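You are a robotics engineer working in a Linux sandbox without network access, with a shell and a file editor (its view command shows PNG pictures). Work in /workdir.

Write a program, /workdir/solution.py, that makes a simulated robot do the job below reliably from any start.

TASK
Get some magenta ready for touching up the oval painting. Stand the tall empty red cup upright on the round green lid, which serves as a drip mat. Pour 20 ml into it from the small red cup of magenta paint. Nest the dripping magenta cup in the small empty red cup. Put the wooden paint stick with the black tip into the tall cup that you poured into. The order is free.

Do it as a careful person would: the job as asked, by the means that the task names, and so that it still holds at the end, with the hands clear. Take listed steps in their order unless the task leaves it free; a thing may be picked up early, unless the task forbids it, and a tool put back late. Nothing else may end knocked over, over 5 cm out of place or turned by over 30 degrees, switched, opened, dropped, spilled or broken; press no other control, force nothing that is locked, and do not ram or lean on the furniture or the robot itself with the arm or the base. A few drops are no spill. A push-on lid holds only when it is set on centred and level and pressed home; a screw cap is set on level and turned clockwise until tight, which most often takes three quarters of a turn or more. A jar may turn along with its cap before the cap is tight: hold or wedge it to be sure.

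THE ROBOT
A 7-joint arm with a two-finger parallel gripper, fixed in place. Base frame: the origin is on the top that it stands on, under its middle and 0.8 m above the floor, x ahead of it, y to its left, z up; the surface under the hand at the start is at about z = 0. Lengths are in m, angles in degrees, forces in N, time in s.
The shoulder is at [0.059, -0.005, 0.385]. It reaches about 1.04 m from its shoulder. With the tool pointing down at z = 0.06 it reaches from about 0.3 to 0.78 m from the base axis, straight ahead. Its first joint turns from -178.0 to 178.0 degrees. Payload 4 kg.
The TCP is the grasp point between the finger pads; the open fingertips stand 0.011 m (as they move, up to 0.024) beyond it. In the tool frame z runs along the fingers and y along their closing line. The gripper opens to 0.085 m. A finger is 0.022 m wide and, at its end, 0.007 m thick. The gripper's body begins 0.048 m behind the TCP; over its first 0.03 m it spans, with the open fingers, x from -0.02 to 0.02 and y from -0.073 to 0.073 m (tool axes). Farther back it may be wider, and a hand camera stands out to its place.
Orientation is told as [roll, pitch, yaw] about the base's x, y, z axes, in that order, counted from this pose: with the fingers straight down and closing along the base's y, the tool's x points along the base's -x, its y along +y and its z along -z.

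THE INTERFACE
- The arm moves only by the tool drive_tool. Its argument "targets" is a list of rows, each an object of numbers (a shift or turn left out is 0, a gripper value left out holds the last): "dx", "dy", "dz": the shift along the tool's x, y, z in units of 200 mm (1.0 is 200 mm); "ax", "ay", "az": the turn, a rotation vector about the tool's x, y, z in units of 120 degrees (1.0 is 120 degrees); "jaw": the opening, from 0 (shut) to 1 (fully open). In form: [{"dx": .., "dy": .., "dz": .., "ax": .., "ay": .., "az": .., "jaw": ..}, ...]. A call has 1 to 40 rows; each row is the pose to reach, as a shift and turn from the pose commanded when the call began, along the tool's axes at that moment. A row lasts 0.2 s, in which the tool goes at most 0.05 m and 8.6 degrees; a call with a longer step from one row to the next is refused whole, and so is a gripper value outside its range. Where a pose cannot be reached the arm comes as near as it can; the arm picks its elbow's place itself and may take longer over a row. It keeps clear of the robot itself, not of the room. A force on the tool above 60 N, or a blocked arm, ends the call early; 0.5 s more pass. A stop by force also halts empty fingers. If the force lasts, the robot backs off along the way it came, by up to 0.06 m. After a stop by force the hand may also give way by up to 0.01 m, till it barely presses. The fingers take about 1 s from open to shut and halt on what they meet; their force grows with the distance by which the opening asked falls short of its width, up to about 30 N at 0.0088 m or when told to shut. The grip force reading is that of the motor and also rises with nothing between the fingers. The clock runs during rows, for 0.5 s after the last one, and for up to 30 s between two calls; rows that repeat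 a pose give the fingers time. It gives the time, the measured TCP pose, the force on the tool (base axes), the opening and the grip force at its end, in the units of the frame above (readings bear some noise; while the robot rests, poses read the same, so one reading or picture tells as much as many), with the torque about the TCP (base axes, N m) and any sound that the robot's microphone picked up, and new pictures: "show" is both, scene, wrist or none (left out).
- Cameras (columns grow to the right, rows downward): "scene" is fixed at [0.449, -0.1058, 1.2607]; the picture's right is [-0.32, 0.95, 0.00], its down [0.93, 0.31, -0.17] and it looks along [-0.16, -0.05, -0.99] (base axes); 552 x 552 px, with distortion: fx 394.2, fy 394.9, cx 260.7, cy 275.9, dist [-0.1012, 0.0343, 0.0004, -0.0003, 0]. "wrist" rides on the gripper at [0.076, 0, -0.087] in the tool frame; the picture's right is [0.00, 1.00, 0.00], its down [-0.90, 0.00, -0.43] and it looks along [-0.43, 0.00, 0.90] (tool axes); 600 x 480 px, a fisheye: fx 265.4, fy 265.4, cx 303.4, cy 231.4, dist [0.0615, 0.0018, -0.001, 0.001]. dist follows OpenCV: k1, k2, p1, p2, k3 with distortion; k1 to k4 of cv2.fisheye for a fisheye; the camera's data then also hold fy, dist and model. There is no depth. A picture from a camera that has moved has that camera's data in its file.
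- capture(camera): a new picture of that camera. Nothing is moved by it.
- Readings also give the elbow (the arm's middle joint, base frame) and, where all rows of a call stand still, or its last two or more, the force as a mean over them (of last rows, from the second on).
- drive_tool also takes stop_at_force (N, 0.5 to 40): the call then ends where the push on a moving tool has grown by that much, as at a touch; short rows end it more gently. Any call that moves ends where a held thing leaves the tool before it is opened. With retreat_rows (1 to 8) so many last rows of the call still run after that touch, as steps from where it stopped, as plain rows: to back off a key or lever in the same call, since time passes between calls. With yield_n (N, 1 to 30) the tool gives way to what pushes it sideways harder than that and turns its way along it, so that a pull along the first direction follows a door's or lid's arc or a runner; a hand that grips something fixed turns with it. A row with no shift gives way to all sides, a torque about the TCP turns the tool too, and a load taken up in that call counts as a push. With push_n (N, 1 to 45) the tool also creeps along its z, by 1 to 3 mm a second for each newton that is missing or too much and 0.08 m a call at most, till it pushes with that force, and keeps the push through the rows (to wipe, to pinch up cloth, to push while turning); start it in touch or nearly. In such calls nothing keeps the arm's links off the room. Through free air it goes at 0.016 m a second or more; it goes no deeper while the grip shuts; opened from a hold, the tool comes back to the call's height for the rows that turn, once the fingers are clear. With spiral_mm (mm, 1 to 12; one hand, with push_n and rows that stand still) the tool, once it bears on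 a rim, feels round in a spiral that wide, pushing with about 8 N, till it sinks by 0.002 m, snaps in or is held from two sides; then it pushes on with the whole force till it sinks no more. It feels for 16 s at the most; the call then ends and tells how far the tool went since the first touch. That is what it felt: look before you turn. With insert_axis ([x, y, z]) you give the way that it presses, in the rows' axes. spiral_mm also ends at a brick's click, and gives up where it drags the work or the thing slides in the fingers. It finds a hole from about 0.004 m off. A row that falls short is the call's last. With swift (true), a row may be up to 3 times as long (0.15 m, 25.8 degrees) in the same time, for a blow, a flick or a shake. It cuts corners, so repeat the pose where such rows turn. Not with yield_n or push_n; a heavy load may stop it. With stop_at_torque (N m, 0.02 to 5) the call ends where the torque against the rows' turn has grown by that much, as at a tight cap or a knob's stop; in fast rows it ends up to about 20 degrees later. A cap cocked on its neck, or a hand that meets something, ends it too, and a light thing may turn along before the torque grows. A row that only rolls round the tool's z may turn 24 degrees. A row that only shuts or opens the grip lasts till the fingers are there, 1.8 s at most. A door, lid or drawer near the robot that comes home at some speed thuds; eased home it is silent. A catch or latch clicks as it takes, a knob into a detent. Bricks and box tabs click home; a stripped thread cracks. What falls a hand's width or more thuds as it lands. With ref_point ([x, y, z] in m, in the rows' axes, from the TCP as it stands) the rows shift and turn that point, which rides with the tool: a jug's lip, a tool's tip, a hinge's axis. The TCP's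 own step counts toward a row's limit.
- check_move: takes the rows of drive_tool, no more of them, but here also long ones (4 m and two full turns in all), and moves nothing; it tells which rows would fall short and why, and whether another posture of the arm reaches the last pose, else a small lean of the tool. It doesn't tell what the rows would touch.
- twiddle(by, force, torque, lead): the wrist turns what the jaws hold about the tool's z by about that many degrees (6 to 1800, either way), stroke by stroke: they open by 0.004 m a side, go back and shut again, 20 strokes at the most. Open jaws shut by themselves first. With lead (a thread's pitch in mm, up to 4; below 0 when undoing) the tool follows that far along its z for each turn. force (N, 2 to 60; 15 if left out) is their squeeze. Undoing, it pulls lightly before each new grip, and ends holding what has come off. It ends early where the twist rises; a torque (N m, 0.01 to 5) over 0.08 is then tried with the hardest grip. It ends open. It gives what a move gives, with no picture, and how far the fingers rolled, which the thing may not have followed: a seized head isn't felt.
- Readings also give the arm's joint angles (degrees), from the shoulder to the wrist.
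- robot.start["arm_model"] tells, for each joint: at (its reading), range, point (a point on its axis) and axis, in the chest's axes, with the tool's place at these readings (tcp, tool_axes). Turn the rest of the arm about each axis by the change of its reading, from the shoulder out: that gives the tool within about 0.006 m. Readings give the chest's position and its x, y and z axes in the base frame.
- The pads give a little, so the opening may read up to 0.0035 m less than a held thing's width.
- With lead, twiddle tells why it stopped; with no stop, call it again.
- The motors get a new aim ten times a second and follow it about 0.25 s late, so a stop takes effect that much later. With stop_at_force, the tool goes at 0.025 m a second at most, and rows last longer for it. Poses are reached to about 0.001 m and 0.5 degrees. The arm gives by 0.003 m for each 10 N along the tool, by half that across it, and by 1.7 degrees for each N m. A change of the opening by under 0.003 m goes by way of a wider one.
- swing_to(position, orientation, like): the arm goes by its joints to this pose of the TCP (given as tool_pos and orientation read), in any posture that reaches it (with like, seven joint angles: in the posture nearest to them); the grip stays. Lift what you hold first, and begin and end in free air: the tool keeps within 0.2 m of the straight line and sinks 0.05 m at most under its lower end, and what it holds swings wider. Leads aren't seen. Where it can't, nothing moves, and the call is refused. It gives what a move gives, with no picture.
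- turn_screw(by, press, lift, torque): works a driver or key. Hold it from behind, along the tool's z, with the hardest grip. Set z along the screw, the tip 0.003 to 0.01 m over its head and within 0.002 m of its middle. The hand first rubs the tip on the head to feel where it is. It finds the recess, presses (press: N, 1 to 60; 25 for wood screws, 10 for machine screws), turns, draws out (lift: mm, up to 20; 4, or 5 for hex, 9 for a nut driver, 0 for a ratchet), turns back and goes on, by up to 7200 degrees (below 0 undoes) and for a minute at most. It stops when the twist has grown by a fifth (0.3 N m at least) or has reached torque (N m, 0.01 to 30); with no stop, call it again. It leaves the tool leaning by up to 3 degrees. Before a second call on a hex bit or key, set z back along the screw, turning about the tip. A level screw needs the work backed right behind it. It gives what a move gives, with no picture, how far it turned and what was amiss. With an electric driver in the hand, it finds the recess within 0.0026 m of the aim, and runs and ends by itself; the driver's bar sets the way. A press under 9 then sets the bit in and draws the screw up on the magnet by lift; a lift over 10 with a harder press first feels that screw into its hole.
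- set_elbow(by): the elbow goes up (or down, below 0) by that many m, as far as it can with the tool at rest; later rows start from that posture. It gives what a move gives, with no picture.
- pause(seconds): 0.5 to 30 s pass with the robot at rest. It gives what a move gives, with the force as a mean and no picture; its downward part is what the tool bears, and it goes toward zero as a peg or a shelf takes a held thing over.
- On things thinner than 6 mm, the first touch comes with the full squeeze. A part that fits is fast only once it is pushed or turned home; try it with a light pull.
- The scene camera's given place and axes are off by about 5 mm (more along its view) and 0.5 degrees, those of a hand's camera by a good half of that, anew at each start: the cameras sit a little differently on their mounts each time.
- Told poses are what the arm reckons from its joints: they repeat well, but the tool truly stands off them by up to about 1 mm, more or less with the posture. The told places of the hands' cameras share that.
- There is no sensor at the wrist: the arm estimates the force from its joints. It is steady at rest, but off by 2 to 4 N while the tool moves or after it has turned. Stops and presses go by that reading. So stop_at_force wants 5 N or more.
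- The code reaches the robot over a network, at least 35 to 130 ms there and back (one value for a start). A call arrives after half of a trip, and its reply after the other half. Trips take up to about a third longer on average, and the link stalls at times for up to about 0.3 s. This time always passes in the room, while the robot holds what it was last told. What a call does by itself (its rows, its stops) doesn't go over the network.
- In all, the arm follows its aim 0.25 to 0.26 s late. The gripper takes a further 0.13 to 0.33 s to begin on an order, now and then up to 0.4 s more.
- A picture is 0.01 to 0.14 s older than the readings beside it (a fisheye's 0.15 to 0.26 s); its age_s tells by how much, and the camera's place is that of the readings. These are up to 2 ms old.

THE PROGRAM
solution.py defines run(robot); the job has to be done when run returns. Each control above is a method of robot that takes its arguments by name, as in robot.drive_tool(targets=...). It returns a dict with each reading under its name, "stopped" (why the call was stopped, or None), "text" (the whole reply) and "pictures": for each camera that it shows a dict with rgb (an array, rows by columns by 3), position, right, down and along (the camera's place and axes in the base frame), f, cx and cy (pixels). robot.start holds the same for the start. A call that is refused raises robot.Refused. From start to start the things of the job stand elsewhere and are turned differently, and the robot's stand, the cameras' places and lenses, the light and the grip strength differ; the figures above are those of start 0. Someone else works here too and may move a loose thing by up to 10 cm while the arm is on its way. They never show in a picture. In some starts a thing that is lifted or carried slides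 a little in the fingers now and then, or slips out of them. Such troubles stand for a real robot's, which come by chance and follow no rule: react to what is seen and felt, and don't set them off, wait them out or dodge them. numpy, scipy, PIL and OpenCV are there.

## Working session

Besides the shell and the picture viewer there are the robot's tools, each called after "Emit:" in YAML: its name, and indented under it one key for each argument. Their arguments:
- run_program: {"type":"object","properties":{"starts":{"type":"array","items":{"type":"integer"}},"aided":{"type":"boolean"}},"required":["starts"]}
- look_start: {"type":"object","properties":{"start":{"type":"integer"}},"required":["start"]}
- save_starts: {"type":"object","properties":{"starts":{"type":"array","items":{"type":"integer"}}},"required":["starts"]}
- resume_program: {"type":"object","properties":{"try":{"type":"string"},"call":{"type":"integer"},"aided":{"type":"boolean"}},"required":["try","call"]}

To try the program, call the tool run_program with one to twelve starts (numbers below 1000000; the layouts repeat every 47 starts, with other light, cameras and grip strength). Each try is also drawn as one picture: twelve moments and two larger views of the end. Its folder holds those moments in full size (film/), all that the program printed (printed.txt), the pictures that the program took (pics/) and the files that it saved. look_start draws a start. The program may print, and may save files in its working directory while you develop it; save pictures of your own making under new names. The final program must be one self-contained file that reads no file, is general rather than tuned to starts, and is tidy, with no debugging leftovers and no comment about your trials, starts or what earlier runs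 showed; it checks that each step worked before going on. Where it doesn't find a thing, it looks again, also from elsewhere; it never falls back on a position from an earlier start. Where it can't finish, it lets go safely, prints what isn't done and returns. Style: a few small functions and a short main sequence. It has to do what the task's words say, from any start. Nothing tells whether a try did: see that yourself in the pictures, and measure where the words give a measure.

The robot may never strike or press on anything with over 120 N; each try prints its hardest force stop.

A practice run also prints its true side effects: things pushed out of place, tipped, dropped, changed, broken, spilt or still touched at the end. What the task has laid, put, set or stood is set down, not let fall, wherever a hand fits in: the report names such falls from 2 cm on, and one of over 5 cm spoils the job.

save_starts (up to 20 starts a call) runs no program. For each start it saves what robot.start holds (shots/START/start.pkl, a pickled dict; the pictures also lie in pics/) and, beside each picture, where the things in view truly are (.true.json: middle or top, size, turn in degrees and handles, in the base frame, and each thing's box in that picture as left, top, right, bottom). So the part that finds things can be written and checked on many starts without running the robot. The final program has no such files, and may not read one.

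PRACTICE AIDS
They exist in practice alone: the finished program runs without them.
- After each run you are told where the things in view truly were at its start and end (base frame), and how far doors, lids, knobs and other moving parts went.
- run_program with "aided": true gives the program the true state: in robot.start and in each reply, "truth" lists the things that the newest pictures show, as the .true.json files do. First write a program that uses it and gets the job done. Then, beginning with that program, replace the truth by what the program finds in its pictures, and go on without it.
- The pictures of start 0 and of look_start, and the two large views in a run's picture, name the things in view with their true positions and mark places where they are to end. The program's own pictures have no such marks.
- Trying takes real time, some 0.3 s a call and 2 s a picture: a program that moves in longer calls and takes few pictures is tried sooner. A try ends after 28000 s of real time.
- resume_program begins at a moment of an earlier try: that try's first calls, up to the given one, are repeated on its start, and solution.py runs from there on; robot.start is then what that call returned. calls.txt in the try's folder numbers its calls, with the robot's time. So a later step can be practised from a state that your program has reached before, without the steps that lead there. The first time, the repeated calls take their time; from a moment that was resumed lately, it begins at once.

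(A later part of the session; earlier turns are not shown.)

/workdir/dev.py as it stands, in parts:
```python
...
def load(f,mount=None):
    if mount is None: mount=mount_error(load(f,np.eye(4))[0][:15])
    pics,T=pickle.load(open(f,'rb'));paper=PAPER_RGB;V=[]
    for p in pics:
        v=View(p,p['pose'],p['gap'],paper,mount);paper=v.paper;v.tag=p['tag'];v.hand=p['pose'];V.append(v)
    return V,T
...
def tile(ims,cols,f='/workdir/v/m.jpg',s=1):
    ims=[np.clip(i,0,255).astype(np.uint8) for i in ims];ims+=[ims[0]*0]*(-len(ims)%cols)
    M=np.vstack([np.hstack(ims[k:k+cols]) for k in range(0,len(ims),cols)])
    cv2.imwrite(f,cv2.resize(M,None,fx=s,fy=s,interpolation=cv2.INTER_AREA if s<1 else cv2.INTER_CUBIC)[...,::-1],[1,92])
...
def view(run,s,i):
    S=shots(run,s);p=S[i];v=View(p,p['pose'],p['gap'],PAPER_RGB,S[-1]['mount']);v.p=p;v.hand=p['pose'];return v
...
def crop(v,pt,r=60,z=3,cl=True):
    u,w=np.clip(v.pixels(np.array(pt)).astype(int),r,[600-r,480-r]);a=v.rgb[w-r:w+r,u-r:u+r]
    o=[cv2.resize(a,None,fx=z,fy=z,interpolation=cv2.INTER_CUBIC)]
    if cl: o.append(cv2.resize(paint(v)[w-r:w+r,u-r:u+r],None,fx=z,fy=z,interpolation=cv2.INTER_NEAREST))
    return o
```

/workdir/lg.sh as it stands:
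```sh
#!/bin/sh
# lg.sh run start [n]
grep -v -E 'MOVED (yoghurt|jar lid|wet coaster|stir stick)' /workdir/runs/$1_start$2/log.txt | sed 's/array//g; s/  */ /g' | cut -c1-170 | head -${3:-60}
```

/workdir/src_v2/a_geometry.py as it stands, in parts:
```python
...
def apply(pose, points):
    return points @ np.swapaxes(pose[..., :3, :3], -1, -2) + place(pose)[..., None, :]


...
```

```bash
cd /workdir; grep -h -E 'hold magenta|volume|tipped' runs/041_start*/log.txt -H | sed 's/runs.041_start//; s/.log.txt: *[0-9.]*//; s/array//g; s/  */ /g; s/hold magenta cup//' | cut -c1-140; echo; ./lg.sh 041 84 200 | sed -n 8,32p
```

```text
10  pic 29 gap 0.0452 score 0.32 -> 0.35 [ 3. -2. 2.] [0. 0.7 0. ] err (([-0.8, -1.5, -0.9]), 1) 
10  pic 30 gap 0.0452 score 0.32 -> 0.33 [ 1.6 -1.6 1.5] [0. 0.7 0. ] err (([ 1. , 1.4, -0.1]), 0) 
10 tipped 60
10  pic 32 gap 0.0452 score 0.31 -> 0.27 [ 1.4 -1.5 1.5] [ 0. -0.1 -0. ] err (([0.7, 1. , 0.1]), 1) 
10 volume pic 32 0.0
10  pic 33 gap 0.0452 score 0.19 -> 0.19 [-12.3 -1.7 -12.1] [ 0. -5.6 0. ] err (([-0.5, -0.5, -0.7]), 0) 
38  pic 26 gap 0.0435 score 0.43 -> 0.41 [ 2.7 -1. 3.1] [ 0. 1.5 -0. ] err (([-0.8, 0.8, -0.3]), 0) 
38  pic 27 gap 0.0435 score 0.38 -> 0.42 [ -4.7 0. -12.3] [-0. -0.3 0. ] err (([-0.8, 0.6, 0.4]), 0) 
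38 tipped 60
38  pic 29 gap 0.0435 score 0.36 -> 0.34 [-1.1 0.8 -4.5] [-0. 0.3 -0. ] err (([-0.1, 0.7, 0.1]), 1) 
38 volume pic 29 17.625949858281377
38  pic 30 gap 0.0435 score 0.51 -> 0.56 [ 2.5 -1.3 3.2] [-0. 1.1 0. ] err (([-0.2, 1.6, -0.3]), 0) 
60  pic 25 gap 0.0439 score 0.56 -> 0.66 [ 5.2 -1.5 3.8] [0. 1.8 0. ] err (([-2.6, -1. , 0.1]), 0) 
60  pic 26 gap 0.0439 score 0.07 -> 0.29 [ 4.2 -5.9 -0.2] [ 0. 10.1 0. ] err (([-1.5, 1.9, -0.8]), 0) 
60 tipped 60
60  pic 28 gap 0.0439 score 0.30 -> 0.35 [ 4.4 -2.1 1.9] [ 0. 1.9 -0. ] err (([-1.8, 1.8, -0.4]), 0) 
60 volume pic 28 19.507974288302538
60  pic 29 gap 0.0439 score 0.63 -> 0.74 [ 4.8 -1.3 3.2] [0. 1.7 0. ] err (([-2.9, -0.4, -0. ]), 0) 
61  pic 25 gap 0.0449 score 0.63 -> 0.55 [-0.2 0.3 0.3] [ 0. 1. -0.] err (([ 2.1, -2.2, -0.5]), 1) 
61  pic 26 gap 0.0449 score 0.57 -> 0.56 [ 0.7 -1.4 2.1] [0. 1.9 0. ] err (([-0.8, -2.4, 0. ]), 0) 
61 tipped 60
61  pic 28 gap 0.0449 score 0.53 -> 0.49 [ 0.6 -1.5 2.5] [-0. 1.4 -0. ] err (([-1.4, -2.3, -0.6]), 1) 
61 volume pic 28 20.138100188832535
61  pic 29 gap 0.0449 score 0.37 -> 0.39 [-0.9 -0. -1.1] [-0. 0.7 -0. ] err (([ 2. , -0.7, -0.2]), 0) 
63  pic 37 gap 0.0456 score 0.20 -> 0.92 [-0.9 -0.2 -3.5] [-0. 14.1 0. ] err (([-8.1, 2. , -2.5]), 0) SLID
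63  pic 38 gap 0.0456 score 0.40 -> 0.35 [ 1. -0.2 -6.3] [-0. 8. -0.] err (([-5.8, -1.4, -4.1]), 14) 
63 tipped 46
63  pic 40 gap 0.0456 score 0.31 -> 0.34 [ 1.2 -1.5 -6.9] [-0. 9.3 0. ] err (([-6.3, -0.7, -4.9]), 14) 
63 volume pic 40 4.743037210035455
63  pic 41 gap 0.0456 score 0.79 -> 0.75 [ 0.2 -0.1 -1.8] [ 0. 2.8 -0. ] err (([-2. , 6.8, -4.3]), 14) 
63  pic 42 gap 0.0456 score 0.52 -> 0.68 [ -1.2 0.4 -12.5] [0. 4.3 0. ] err (([ -2.5, 14.2, -19.4]), 25) SLID
63  pic 43 gap 0.0456 score 0.83 -> 0.77 [ 0.2 0.2 -0.9] [-0. 1. -0.] err (([ -2.5, 13. , -20.1]), 29) 
63  pic 44 gap 0.0456 score 0.22 -> 0.53 [-2. 1.3 10.9] [-0. 14.7 0. ] err (([ -5. , 31.8, -13. ]), 49) SLID
63  pic 45 gap 0.0456 score 0.44 -> 0.46 [ 4.2 -0.5 -3.7] [ 0. 14. -0.] err (([ -4.3, 27. , -20.4]), 63) 
68  pic 25 gap 0.0452 score 0.58 -> 0.57 [ 2. -1.3 2.3] [0. 1.8 0. ] err (([-0.8, -1.4, 0.3]), 0) 
68  pic 26 gap 0.0452 score 0.36 -> 0.37 [-1.8 -0.1 -3. ] [-0. 0.1 -0. ] err (([-0.5, -0.3, -0. ]), 0) 
68 tipped 60
68  pic 28 gap 0.0452 score 0.30 -> 0.28 [-3.2 -0.1 -4.2] [-0. -0.8 0. ] err (([-0.8, -0.5, -0.1]), 0) 
68 volume pic 28 18.45350254757676
68  pic 29 gap 0.0452 score 0.35 -> 0.28 [ 0.2 -0.3 0.8] [ 0. 0.9 -0. ] err (([0. , 0.1, 0.4]), 0) 
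79  pic 25 gap 0.044 score 0.33 -> 0.36 [1.3 0.5 1.1] [0. 1.2 0. ] err (([-0.7, -1.5, -1. ]), 1) 
79  pic 26 gap 0.044 score 0.28 -> 0.27 [ 1.4 -0.7 0.5] [-0. 1.2 -0. ] err (([ 0.8, 0.3, -0.2]), 0) 
79 tipped 61
79  pic 28 gap 0.044 score 0.21 -> 0.26 [ 9.7 -1. -0.3] [-0. 12.4 -0. ] err (([ 0.2, -0.2, -0.6]), 0) 
79 volume pic 28 20.094487319816658
79  pic 29 gap 0.044 score 0.16 -> 0.19 [-13.4 -0.2 -13.3] [-0. -5.3 0. ] err (([ 0.1, -1.3, -0.2]), 0) 
8  pic 25 gap 0.0448 score 0.52 -> 0.49 [-0.2 -0.9 -0.1] [ 0. 0.8 -0. ] err (([ 1.1, -1.3, -0.1]), 0) 
8  pic 26 gap 0.0448 score 0.38 -> 0.40 [-3.5 -0.5 -6.6] [-0. -0.3 0. ] err (([ 1.6, -0.7, -0.7]), 0) 
8 tipped 60
8  pic 28 gap 0.0448 score 0.30 -> 0.33 [-5.5 -0.5 -9.5] [-0. -0.5 0. ] err (([ 1.7, -0.4, -0.7]), 0) 
8 volume pic 28 18.971881492910367
8  pic 29 gap 0.0448 score 0.61 -> 0.58 [ 0.7 -1.6 2.8] [-0. 0.7 -0. ] err (([ 1.2, 0.1, -0.5]), 0) 
83  pic 25 gap 0.044 score 0.81 -> 0.80 [ 1.5 -0.3 0.7] [ 0. 1.2 -0. ] err (([-0.9, -0.2, 0.4]), 0) 
83  pic 26 gap 0.044 score 0.71 -> 0.73 [ 1.4 -0.2 0.2] [ 0. 1.6 -0. ] err (([ 0.1, -0.7, -0.4]), 0) 
83 tipped 60
83  pic 28 gap 0.044 score 0.73 -> 0.80 [ 1.1 -0.3 0.6] [0. 1.3 0. ] err (([-0.2, -0.5, -0.6]), 0) 
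83 volume pic 28 18.449226043471732
83  pic 29 gap 0.044 score 0.55 -> 0.51 [ 3.9 -1.4 5. ] [ 0. 1.9 -0. ] err (([-0.4, -0.2, 0.5]), 0) 
84  pic 40 gap 0.0441 score 0.38 -> 0.50 [-0. -2.5 -0.5] [0. 3.8 0. ] err (([-0. , -0.2, -0.4]), 0) 
84  pic 41 gap 0.0441 score 0.70 -> 0.74 [ 2.1 -1.4 0.7] [-0. 1.9 0. ] err (([-0.2, 0.4, -0.7]), 0) 
84 tipped 60
84  pic 43 gap 0.0441 score 0.70 -> 0.71 [ 2.1 -1.4 0.4] [-0. 1.7 -0. ] err (([-0.9, 0.3, -0. ]), 0) 
84 volume pic 43 17.76712256434298
84  pic 44 gap 0.0441 score 0.77 -> 0.73 [ 1.9 -0.9 1.8] [ 0. -0. -0.] err (([-0.6, -0.7, -0.5]), 0) 
88  pic 25 gap 0.0432 score 0.33 -> 0.37 [ 2.3 -1.1 1.8] [-0. 1.7 -0. ] err (([ 0.1, 0.7, -0.1]), 0) 
88  pic 26 gap 0.0432 score 0.28 -> 0.32 [ 0.4 -2.3 -1.4] [-0. 1.7 -0. ] err (([1.9, 1.8, 1. ]), 4) 
88 tipped 62
88  pic 28 gap 0.0432 score 0.27 -> 0.21 [ 0.1 -2. -1.3] [ 0. 0.9 -0. ] err (([1. , 0.7, 0.1]), 4) 
88 volume pic 28 20.747232393960466
88  pic 29 gap 0.0432 score 0.19 -> 0.11 [-4.9 -1.6 -7.9] [-0. 0.2 0. ] err (([0.9, 1.6, 0.6]), 4) 

 39.4 mount [1.752 1.395 1.501] [0.217 0.096 0.119] real 156s
 72.8 search green lid pic 11 0.76 (([-1.1, 0.5, 0. ]), 0)
 76.3 unwind
 85.1 approach #0/75 cost 0.08 swivel 102 tilt 45 q [-114 71 -45 132 18 9 98] 
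 85.1 confirm green lid pic 12 True 0.79 (([-1.3, -2.4, 0. ]), 0)
 86.7 MOVED tub lid [0.354, -0.143, 0.005] -> [0.31, -0.184, 0.005] tilt 0
 91.6 stop: stopped in row 9: the force on the tool changed by as much as was aske [0.34, -0.1669, 0.0349]
 94.8 MOVED tub lid [0.31, -0.184, 0.005] -> [0.301, -0.211, 0.005] tilt 0
 108.6 search green lid pic 14 0.79 (([-1.6, -0.7, 0. ]), 0)
 114.3 unwind
 123.3 search tall cup pic 17 0.96 (([-1.2, -1.8, -0.5]), 0)
 130.5 approach #0/26 cost 0.74 swivel -12 tilt 42 q [-14 69 9 62 19 9 -34] 
 130.5 confirm tall cup pic 18 True 0.95 (([-2.2, -1.2, -0.5]), 0)
 137.8 took tall cup 0.0644 0.0 real 28s
 140.3 hold tall cup pic 19 gap 0.0644 score 0.99 -> 0.99 [ 0. -0. 0.] [ 0. -0. 0.] err (([-2.7, -0.1, 13.4]), 0) 
 154.1 approach #0/63 cost 0.08 swivel 104 tilt 42 q [-121 61 -62 100 12 46 88] 
 154.1 hold tall cup pic 20 gap 0.0644 score 0.99 -> 0.99 [ 0. -0. 0.] [ 0. -0. 0.] err (([-1.7, -2.5, 13.3]), 1) 
 154.1 confirm green lid pic 20 True 0.89 (([ 0.5, -4.7, 0. ]), 0)
 166.5 released
 174.4 search tall cup pic 22 0.92 (([-0.9, -1.3, -0.5]), 0)
 174.4 confirm green lid pic 22 True 0.82 (([-0.8, -1.8, 0. ]), 0)
 183.2 search small empty cup pic 24 0.38 (([ 281.5, -250.3, 0. ]), 0)
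 218.2 search small empty cup pic 34 0.72 (([-1.3, -2.9, 0. ]), 0)
 227.1 search small empty cup pic 36 0.85 (([-0.5, -2.8, 0. ]), 0)
 230.9 unwind
```

```bash
cd /workdir; cat > t11.py <<'E'
exec(open('dev.py').read())
ims=[]
for s,ids in ((63,(37,38,39,40)),(10,(29,30,32,33)),(60,(25,26,27,28)),(88,(25,26,28,29)),(79,(25,28,29,28))):
    for i in ids:
        v=view(41,s,i); ims+=crop(v,apply(v.hand,np.array([[0.005,0,0.012]]))[0],r=80,z=1.5)
tile(ims,8)
E
python3 t11.py; grep -h 'approach' runs/041_start{63,10,60,88,79}/log.txt | grep -v TROUBLE | cut -c1-100 | head -0; for s in 63 10 60 88 79; do grep -B3 'took magenta' runs/041_start$s/log.txt | grep approach; done
```

```text
 224.0 approach #0/58 cost 0.32 swivel 5 tilt 10 q [-19  68 -12  47  13  56  -1] 
 226.5 approach #0/103 cost 0.81 swivel -1 tilt -20 q [71 60  1 68 -1 72  0] 
 159.0 approach #0/67 cost 0.72 swivel 44 tilt 0 q [-41  47 -12  96  14  38  32] 
 169.8 approach #0/99 cost 0.13 swivel 52 tilt -20 q [ -8  70 -22  48  35  82  36] 
 163.3 approach #0/132 cost 0.20 swivel -14 tilt -20 q [-47  60  -1  68  -4  72 -12] 
```

View /workdir/v/m.jpg

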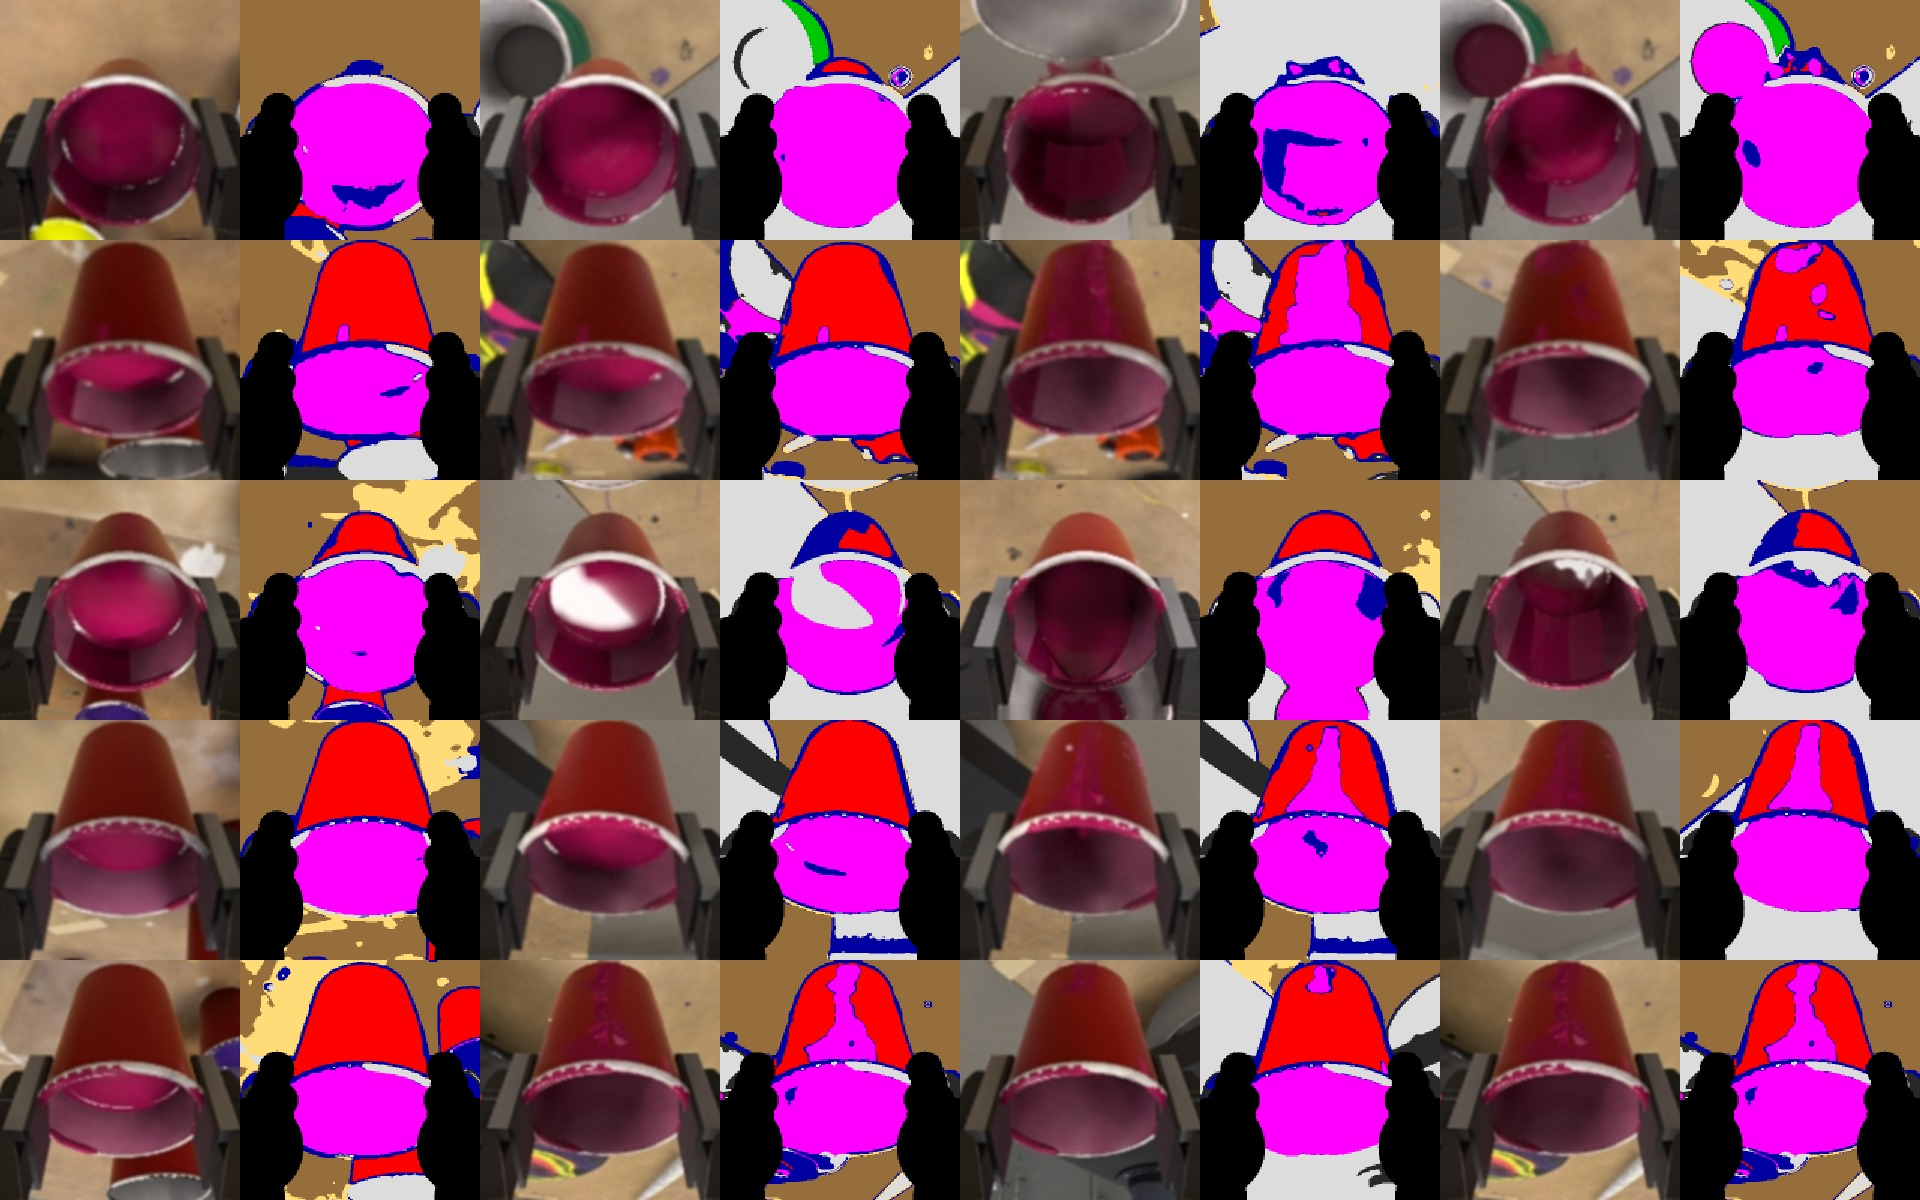

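```bash
cd /workdir; for s in 8 88 61 60 68 84 10 38 83; do echo "== $s"; grep -E -B3 -A4 'took paint stick' runs/041_start$s/log.txt | grep -E 'approach #|took|hold paint|stop:' | sed 's/array//g; s/  */ /g; s/the force on the tool changed by as much as was a[sked]*//; s/hold paint stick//; s/q \[.*\]//' | cut -c1-130 | head -6; done; python3 - <<'E'
import pickle
S,T=pickle.load(open('/workdir/runs/041_start8/pics.pkl','rb'))
print(T['paint stick'])
E
ls *.py; grep -l 'stick' runs/01*/solution.py | head
```

```text
== 8
 242.2 approach #0/2 cost 1.50 swivel 3 tilt 15  spin
 249.4 stop: stopped in row 11:  [0.4918, -0.4835, 0.0257]
 253.1 took paint stick 0.018 11.1 real 63s
 255.7  pic 34 gap 0.018 score 0.64 -> 0.67 [ 2.7 -1.3 0. ] [-0. 5.8 0.5] err (([-0.3, -1.8, -1.2]), 2) 
 262.4 approach #0/64 cost 0.10 swivel 106 tilt 81  spin
 262.4  pic 35 gap 0.018 score 0.58 -> 0.53 [-3.9 -0.3 0. ] [ 0. -12.1 -1.5] err (([ 0.4, -1.8, -1.1]), 10) 
== 88
 256.3 approach #0/1 cost 12.95 swivel -7 tilt 30  spin
 263.6 stop: stopped in row 12:  [0.573, -0.6994, 0.0256]
 266.8 took paint stick 0.0184 16.4 real 39s
 269.4  pic 34 gap 0.0184 score 0.50 -> 0.57 [ 8.2 -0.9 -0. ] [ 0. 17. 0.9] err (([ 0.8, -0.6, -0.1]), 0) 
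 281.1 approach #0/39 cost 11.42 swivel 142 tilt 96  spin
 281.1  pic 35 gap 0.018 score 0.69 -> 0.73 [4.1 0.1 0. ] [-0. 5.2 -1.4] err (([ 0.9, -0.3, 3.5]), 1) 
== 61
 253.5 approach #0/6 cost 0.50 swivel -80 tilt 15  
 260.6 stop: stopped in row 11:  [0.4308, -0.4268, 0.0259]
 263.5 took paint stick 0.0184 6.2 real 60s
 266.1  pic 34 gap 0.0184 score 0.70 -> 0.67 [ 0.1 -1.5 -0. ] [-0. 7.3 1.2] err (([-0.2, 0.4, -1.1]), 0) 
 273.9 approach #0/63 cost 0.01 swivel 26 tilt -51  
 273.9  pic 35 gap 0.018 score 0.54 -> 0.47 [ 5.5 -0. -0. ] [0. 3.2 0.8] err (([-0.8, -0.3, -1.7]), 10) 
== 60
 244.3 approach #0/4 cost 1.10 swivel 9 tilt -15  spin
 251.1 stop: stopped in row 10:  [0.4747, -0.0997, 0.0253]
 253.8 took paint stick 0.0179 15.3 real 41s
 256.4  pic 34 gap 0.0179 score 0.36 -> 0.36 [ 1.1 -0.1 -0. ] [-0. -6.2 1.2] err (([ 1.2, -0.6, -0.9]), 1) 
 261.8 approach #0/71 cost 0.00 swivel -52 tilt 51  spin
 261.8  pic 35 gap 0.0179 score 0.52 -> 0.54 [-1.9 1. -0. ] [-0. -7.2 -1.9] err (([ 0.6, -0.5, 0.2]), 40) 
== 68
 252.7 approach #0/4 cost 0.78 swivel -142 tilt -15  
 259.5 stop: stopped in row 10:  [0.5171, -0.569, 0.0249]
 262.8 took paint stick 0.018 8.0 real 46s
 265.3  pic 34 gap 0.018 score 0.59 -> 0.84 [28.9 0. -0. ] [-0. -8. -0.2] err (([-34.2, 9.6, 6.4]), 0) SLID
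 272.2 approach #0/47 cost 0.11 swivel -41 tilt -89  
 272.2  pic 35 gap 0.018 score 0.46 -> 0.46 [-4.5 -3. -0. ] [-0. -0.6 3.9] err (([-18.6, -10.9, 29.7]), 37) 
== 84
 335.2 approach #0/4 cost 1.02 swivel -7 tilt -30  spin
 342.3 stop: stopped in row 10:  [0.2729, -0.4597, 0.0258]
 345.5 took paint stick 0.0184 14.4 real 45s
 348.1  pic 49 gap 0.0184 score 0.07 -> 0.05 [-24.7 1. -0. ] [ 0. -1.4 0.4] err (([ 0.2, -3. , -1.3]), 1) 
 356.5 approach #0/72 cost 0.05 swivel 93 tilt 36  spin
 356.5  pic 50 gap 0.0184 score 0.39 -> 0.35 [ 0.5 -0.8 -0. ] [-0. -1.7 1.2] err (([2.4, 0.4, 1.6]), 55) 
== 10
 327.6 approach #0/3 cost 0.90 swivel -45 tilt -15  
 334.2 stop: stopped in row 9:  [0.0518, 0.4019, 0.0254]
 337.0 took paint stick 0.0184 10.6 real 32s
 339.6  pic 38 gap 0.0184 score 0.66 -> 0.72 [17.9 -0.9 -0. ] [-0. -2.3 0.5] err (([-1. , -0.5, -1.2]), 1) 
 379.2 approach #0/4 cost 0.88 swivel -45 tilt -15  
 386.1 stop: stopped in row 10:  [0.0527, 0.402, 0.0254]
== 38
 282.6 approach #0/6 cost 1.09 swivel -10 tilt -30  spin
 289.8 stop: stopped in row 10:  [0.3616, -0.4181, 0.0262]
 293.2 took paint stick 0.0184 15.6 real 54s
 295.8  pic 35 gap 0.0184 score 0.05 -> 0.07 [-20.2 0.5 -0. ] [-0. 0.7 0.3] err (([ 1. , -0.8, -0.8]), 0) 
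 304.9 approach #0/72 cost 0.10 swivel 103 tilt 36  spin
 304.9  pic 36 gap 0.0184 score 0.47 -> 0.34 [-1.7 -0.4 0. ] [-0. -3.1 1.8] err (([1.8, 1.4, 0.7]), 55) 
== 83
 255.3 approach #0/7 cost 0.19 swivel 107 tilt 30  
 262.4 stop: stopped in row 10:  [0.404, -0.0633, 0.0258]
 265.4 took paint stick 0.0184 12.1 real 48s
 268.0  pic 34 gap 0.0184 score 0.64 -> 0.71 [ 2.8 -2.7 -0. ] [0. 2.8 1.7] err (([-1.4, -2.2, 0.7]), 2) 
 274.3 stop: stopped in row 22: the held thing left the tool; the commanded pose is [0.4983, -0.0447, 0.1784]
 401.4 approach #0/8 cost 0.19 swivel 33 tilt 30  
{'name': 'paint stick', 'centre': [0.241, -0.306, 0.078], 'size': [0.018, 0.15, 0.002], 'yaw': 85.0, 'tilt': 57, 'foot_top_z': [0.014, 0.141]}
an1.py
an2.py
an3.py
an4.py
an5.py
base.py
cam.py
dbg.py
dev.py
e1.py
ed.py
handview.py
kin.py
lay.py
mont.py
p_a.py
p_b.py
p_c.py
p_d.py
p_e.py
p_f.py
p_g.py
p_survey.py
probe1.py
probe2.py
probe3.py
probe4.py
probe5.py
probe6.py
probe7.py
probe8.py
probe9.py
reg.py
solution.py
t1.py
t10.py
t11.py
t12.py
t13.py
t14.py
t2.py
t3.py
t4.py
t5.py
t6.py
t7.py
t8.py
t9.py
tab.py
runs/015_start103/solution.py
runs/015_start150/solution.py
runs/016_start197/solution.py
runs/016_start73/solution.py
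runs/018_start0/solution.py
runs/018_start10/solution.py
runs/018_start26/solution.py
runs/018_start35/solution.py
runs/018_start38/solution.py
runs/018_start8/solution.py
```

```bash
cd /workdir; ls; wc -l src/*.py; cat src/a_geometry.py src/b_arm.py
```

```text
__pycache__
an1.py
an2.py
an3.py
an4.py
an5.py
base.py
benchposes.pkl
build.sh
cam.py
dbg.py
dev.py
e1.py
ed.py
handview.py
kin.py
lay.py
lg.sh
mont.py
p_a.py
p_b.py
p_c.py
p_d.py
p_e.py
p_f.py
p_g.py
p_survey.py
pics
probe1.py
probe2.py
probe3.py
probe4.py
probe5.py
probe6.py
probe7.py
probe8.py
probe9.py
reg.py
runs
shots
solution.py
src
src_v1
src_v2
start0
t1.py
t10.py
t11.py
t12.py
t13.py
t14.py
t2.py
t3.py
t4.py
t5.py
t6.py
t7.py
t8.py
t9.py
tab.py
v
  121 src/a_geometry.py
  128 src/b_arm.py
  139 src/c_view.py
  131 src/d_find.py
   80 src/e_map.py
  190 src/f_bench.py
  279 src/g_skills.py
  147 src/h_job.py
 1215 total
"""Stand the tall cup on the lid, pour 20 ml of magenta into it, nest the magenta cup, add the stick.

Poses are 4x4 matrices in the base frame, lengths are in metres and angles in degrees.
"""
from collections import namedtuple
from dataclasses import dataclass

import cv2
import numpy as np
from numpy.linalg import inv, norm
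from scipy import ndimage, optimize, spatial
from scipy.spatial.transform import Rotation

SHOULDER = np.array([0.06, 0.0, 0.385])
UPPER_ARM, FOREARM, HAND_LENGTH = 0.4208, 0.3143, 0.31
MAX_GAP = 0.085


class Trouble(Exception):
    """A step did not go as planned; the message says how."""


class Lost(Trouble):
    """The thing is not in the fingers."""


class Stuck(Trouble):
    """The step cannot go on from the present grip, or with the thing lying as it does."""


# ---------------------------------------------------------------- poses

def shift(x=0.0, y=0.0, z=0.0):
    x, y, z = np.broadcast_arrays(x, y, z)
    pose = np.tile(np.eye(4), x.shape + (1, 1))
    pose[..., :3, 3] = np.stack([x, y, z], -1)
    return pose


def twist(vector):
    """The turn by a rotation vector."""
    vector = np.asarray(vector, float)
    pose = shift(np.zeros(vector.shape[:-1]))
    turns = Rotation.from_rotvec(vector.reshape(-1, 3), degrees=True)
    pose[..., :3, :3] = turns.as_matrix().reshape(vector.shape + (3,))
    return pose


def yaw(angle):
    return twist(np.multiply.outer(angle, [0, 0, 1]))


def pitch(angle):
    """Tips the z axis toward the x axis."""
    return twist(np.multiply.outer(angle, [0, 1, 0]))


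def lean(angle):
    """The hand pointing down with its camera toward +x, the fingers leaning that way by angle."""
    return pitch(-np.asarray(angle)) @ np.diag([1.0, -1, -1, 1])


def place(pose):
    return pose[..., :3, 3]


def turn_of(pose):
    vectors = Rotation.from_matrix(pose[..., :3, :3].reshape(-1, 3, 3)).as_rotvec(degrees=True)
    return vectors.reshape(pose.shape[:-2] + (3,))


def apply(pose, points):
    return points @ np.swapaxes(pose[..., :3, :3], -1, -2) + place(pose)[..., None, :]


def bearing(vector):
    return np.degrees(np.arctan2(vector[..., 1], vector[..., 0]))


def wrap(angle):
    return (angle + 180) % 360 - 180


def heading(pose):
    """Where the camera's side of the hand faces."""
    return bearing(pose[..., :3, 1]) + 90


def ring(radius, z=0.0, count=36):
    angle = np.linspace(0, 2 * np.pi, count, endpoint=False)
    x, y, z = np.broadcast_arrays(np.multiply.outer(radius, np.cos(angle)),
                                  np.multiply.outer(radius, np.sin(angle)), np.asarray(z)[..., None])
    return np.stack([x, y, z], -1)


def blend(a, b, part):
    part = np.asarray(part)[..., None]
    pose = a @ twist(part * turn_of(inv(a) @ b))
    pose[..., :3, 3] = place(a) + part * (place(b) - place(a))
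    return pose


def resample(path, parts):
    """The poses at these parts (0 to 1) of a path's length."""
    marks = np.r_[0, np.cumsum(row_counts(path))]
    index = np.interp(parts * marks[-1], marks, np.arange(len(path)))
    leg = np.minimum(index.astype(int), len(path) - 2)
    return blend(path[leg], path[leg + 1], index - leg)


def densify(path, rows=0.4):
    """The path's own poses and enough between them to test it for collisions."""
    path = np.asarray(path)
    count = int(row_counts(path).sum() / rows) + 2
    return np.concatenate([path, resample(path, np.linspace(0, 1, count))])


def row_counts(path):
    """How many rows each leg of a path takes at full speed."""
    legs = inv(path[:-1]) @ path[1:]
    return np.maximum(norm(place(legs), axis=-1) / 0.048, norm(turn_of(legs), axis=-1) / 8.3) + 1e-6


# ---------------------------------------------------------------- the arm

def arm_posture(pose):
    """Wrist and elbow for this tool pose with the elbow up, and the wrist's bend."""
    wrist = place(pose) - HAND_LENGTH * pose[..., :3, 2]
    span = norm(wrist - SHOULDER, axis=-1, keepdims=True)
    along = (wrist - SHOULDER) / span
    up = [0, 0, 1] - along[..., 2:] * along
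    part = (UPPER_ARM ** 2 - FOREARM ** 2 + span ** 2) / (2 * span)
    rise = np.sqrt(np.maximum(UPPER_ARM ** 2 - part ** 2, 0))
    elbow = SHOULDER + part * along + rise * up / norm(up, axis=-1, keepdims=True)
    cosine = np.sum((wrist - elbow) * pose[..., :3, 2], -1) / norm(wrist - elbow, axis=-1)
    return wrist, elbow, np.degrees(np.arccos(np.clip(cosine, -1, 1)))


def swivel(pose):
    """How far the camera is turned from facing away from the shoulder."""
    return wrap(heading(pose) - bearing(arm_posture(pose)[0] - SHOULDER))


def joint_strain(pose):
    """0 where elbow and wrist have ample room, 1 where one of them comes to its end."""
    wrist, _, bend = arm_posture(pose)
    span = norm(wrist - SHOULDER, axis=-1)
    return np.max([(span - 0.68) / 0.049, (0.31 - span) / 0.055, (bend - 90) / 23], axis=0).clip(min=0)


def within_reach(pose):
    """The pose, moved toward or away from the shoulder if a joint would be near its end."""
    out = (place(pose) - SHOULDER) * [1, 1, 0]
    steps = np.maximum(np.arange(-40, 40) * 0.008, min(0.18 - norm(out), 0))
    options = shift(*np.outer(out / norm(out), steps)) @ pose
    return options[np.argmin(np.maximum(joint_strain(options), 0.6) + np.abs(steps))]


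def swing(start, goal, height):
    """A path round the shoulder from above the start to above the goal, nowhere lower than the height."""
    part = np.linspace(0, 1, 16)
    ends = np.array([start, goal])
    offsets = place(ends) - SHOULDER
    radius = np.interp(part, [0, 1], norm(offsets[:, :2], axis=1))
    angle = np.radians(np.interp(part, [0, 1], bearing(offsets)))
    facing = bearing(offsets) + wrap(heading(ends) - bearing(offsets))
    attitudes = yaw(-facing) @ shift(*-place(ends).T) @ ends
    z = np.maximum(np.interp(part, [0, 1], place(ends)[:, 2]), height)
    spots = shift(SHOULDER[0] + radius * np.cos(angle), SHOULDER[1] + radius * np.sin(angle), z)
    poses = spots @ yaw(np.interp(part, [0, 1], facing)) @ blend(*attitudes, part)
    return np.array([within_reach(pose) for pose in poses])


def arc(start, goal, height):
    over = swing(start, goal, height)
    climb = np.linspace(0, 1, 6)
    return np.concatenate([blend(start, over[0], climb[:-1]), over, blend(over[-1], goal, climb[1:])])


class Arm:
    """Drives the robot along paths of tool poses."""

    def __init__(self, robot):
        self.robot = robot
        self.note(robot.start)

    def note(self, reply):
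        self.reply = reply
        self.gap = reply["finger_gap"]
        self.pose = shift(*reply["tool_pos"])
        turn = Rotation.from_euler("xyz", reply["orientation"], degrees=True)
        self.pose[:3, :3] = turn.as_matrix() @ np.diag([-1, 1, -1])

    def rows(self, path):
        steps = inv(self.pose) @ path
        values = np.c_[place(steps) / 0.2, turn_of(steps) / 120]
        return [dict(zip(("dx", "dy", "dz", "ax", "ay", "az"), row)) for row in values.tolist()]

    def can_follow(self, path):
        path = np.array([self.pose, *path])
        count = int(np.clip(row_counts(path).sum() / 1.5, 2, 40))
        try:
            reply = self.robot.check_move(targets=self.rows(resample(path, np.linspace(0, 1, count + 1)[1:])))
        except self.robot.Refused:
            return False
        return "fall short" not in reply["text"]

    def follow(self, path, speed=1.0, **options):
        """Moves through the poses, easing in and out; says whether a force limit ended the move."""
        path = np.array([self.pose, *path])
        length = row_counts(path).sum()
        legs = int(np.ceil(length / min(28 * speed, 19)))
        count = int(np.ceil(length / legs / speed / 0.8)) + 1
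        pace = np.minimum(np.minimum(np.arange(1, count + 1), np.arange(count, 0, -1)), count / 5)
        parts = np.r_[np.cumsum(pace) / pace.sum(), 1]
        for leg in range(legs):
            poses = resample(path, (leg + parts) / legs)
            self.note(self.robot.drive_tool(targets=self.rows(poses), **options))
            stopped = self.reply["stopped"]
            if stopped and "stop_at_force" in options and "as was asked" in stopped:
                return True
            if stopped and "left the tool" in stopped:
                raise Lost(stopped)
            error = inv(self.pose) @ poses[-1]
            if stopped or norm(place(error)) > 0.006 or norm(turn_of(error)) > 3:
                raise Trouble(stopped or "the arm fell short of its aim")
        return False

    def set_gap(self, gap):
        self.note(self.robot.drive_tool(targets=[{"jaw": min(gap / MAX_GAP, 1.0)}]))
        self.pause(1.0)

    def pause(self, seconds):
        self.note(self.robot.pause(seconds=seconds))

    def is_wound(self):
        _, shoulder, upper_arm, *_ = self.reply["joint angles"]
        return shoulder < 0 or abs(upper_arm) > 35

    def unwind(self):
        """Brings the empty hand, camera outward, into the posture that leaves the joints most room."""
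        here = bearing(place(self.pose) - SHOULDER)
        for angle in np.clip([here, here + 30, here - 30, 0], -80, 80).tolist():
            position = place(shift(*SHOULDER[:2]) @ yaw(angle) @ shift(0.46, 0, 0.37))
            try:
                return self.note(self.robot.swing_to(position=position.tolist(), orientation=[0, 0, wrap(angle + 180)],
                                                     like=[angle, 22, 0, 85, 0, 73, 0]))
            except self.robot.Refused:
                continue
```

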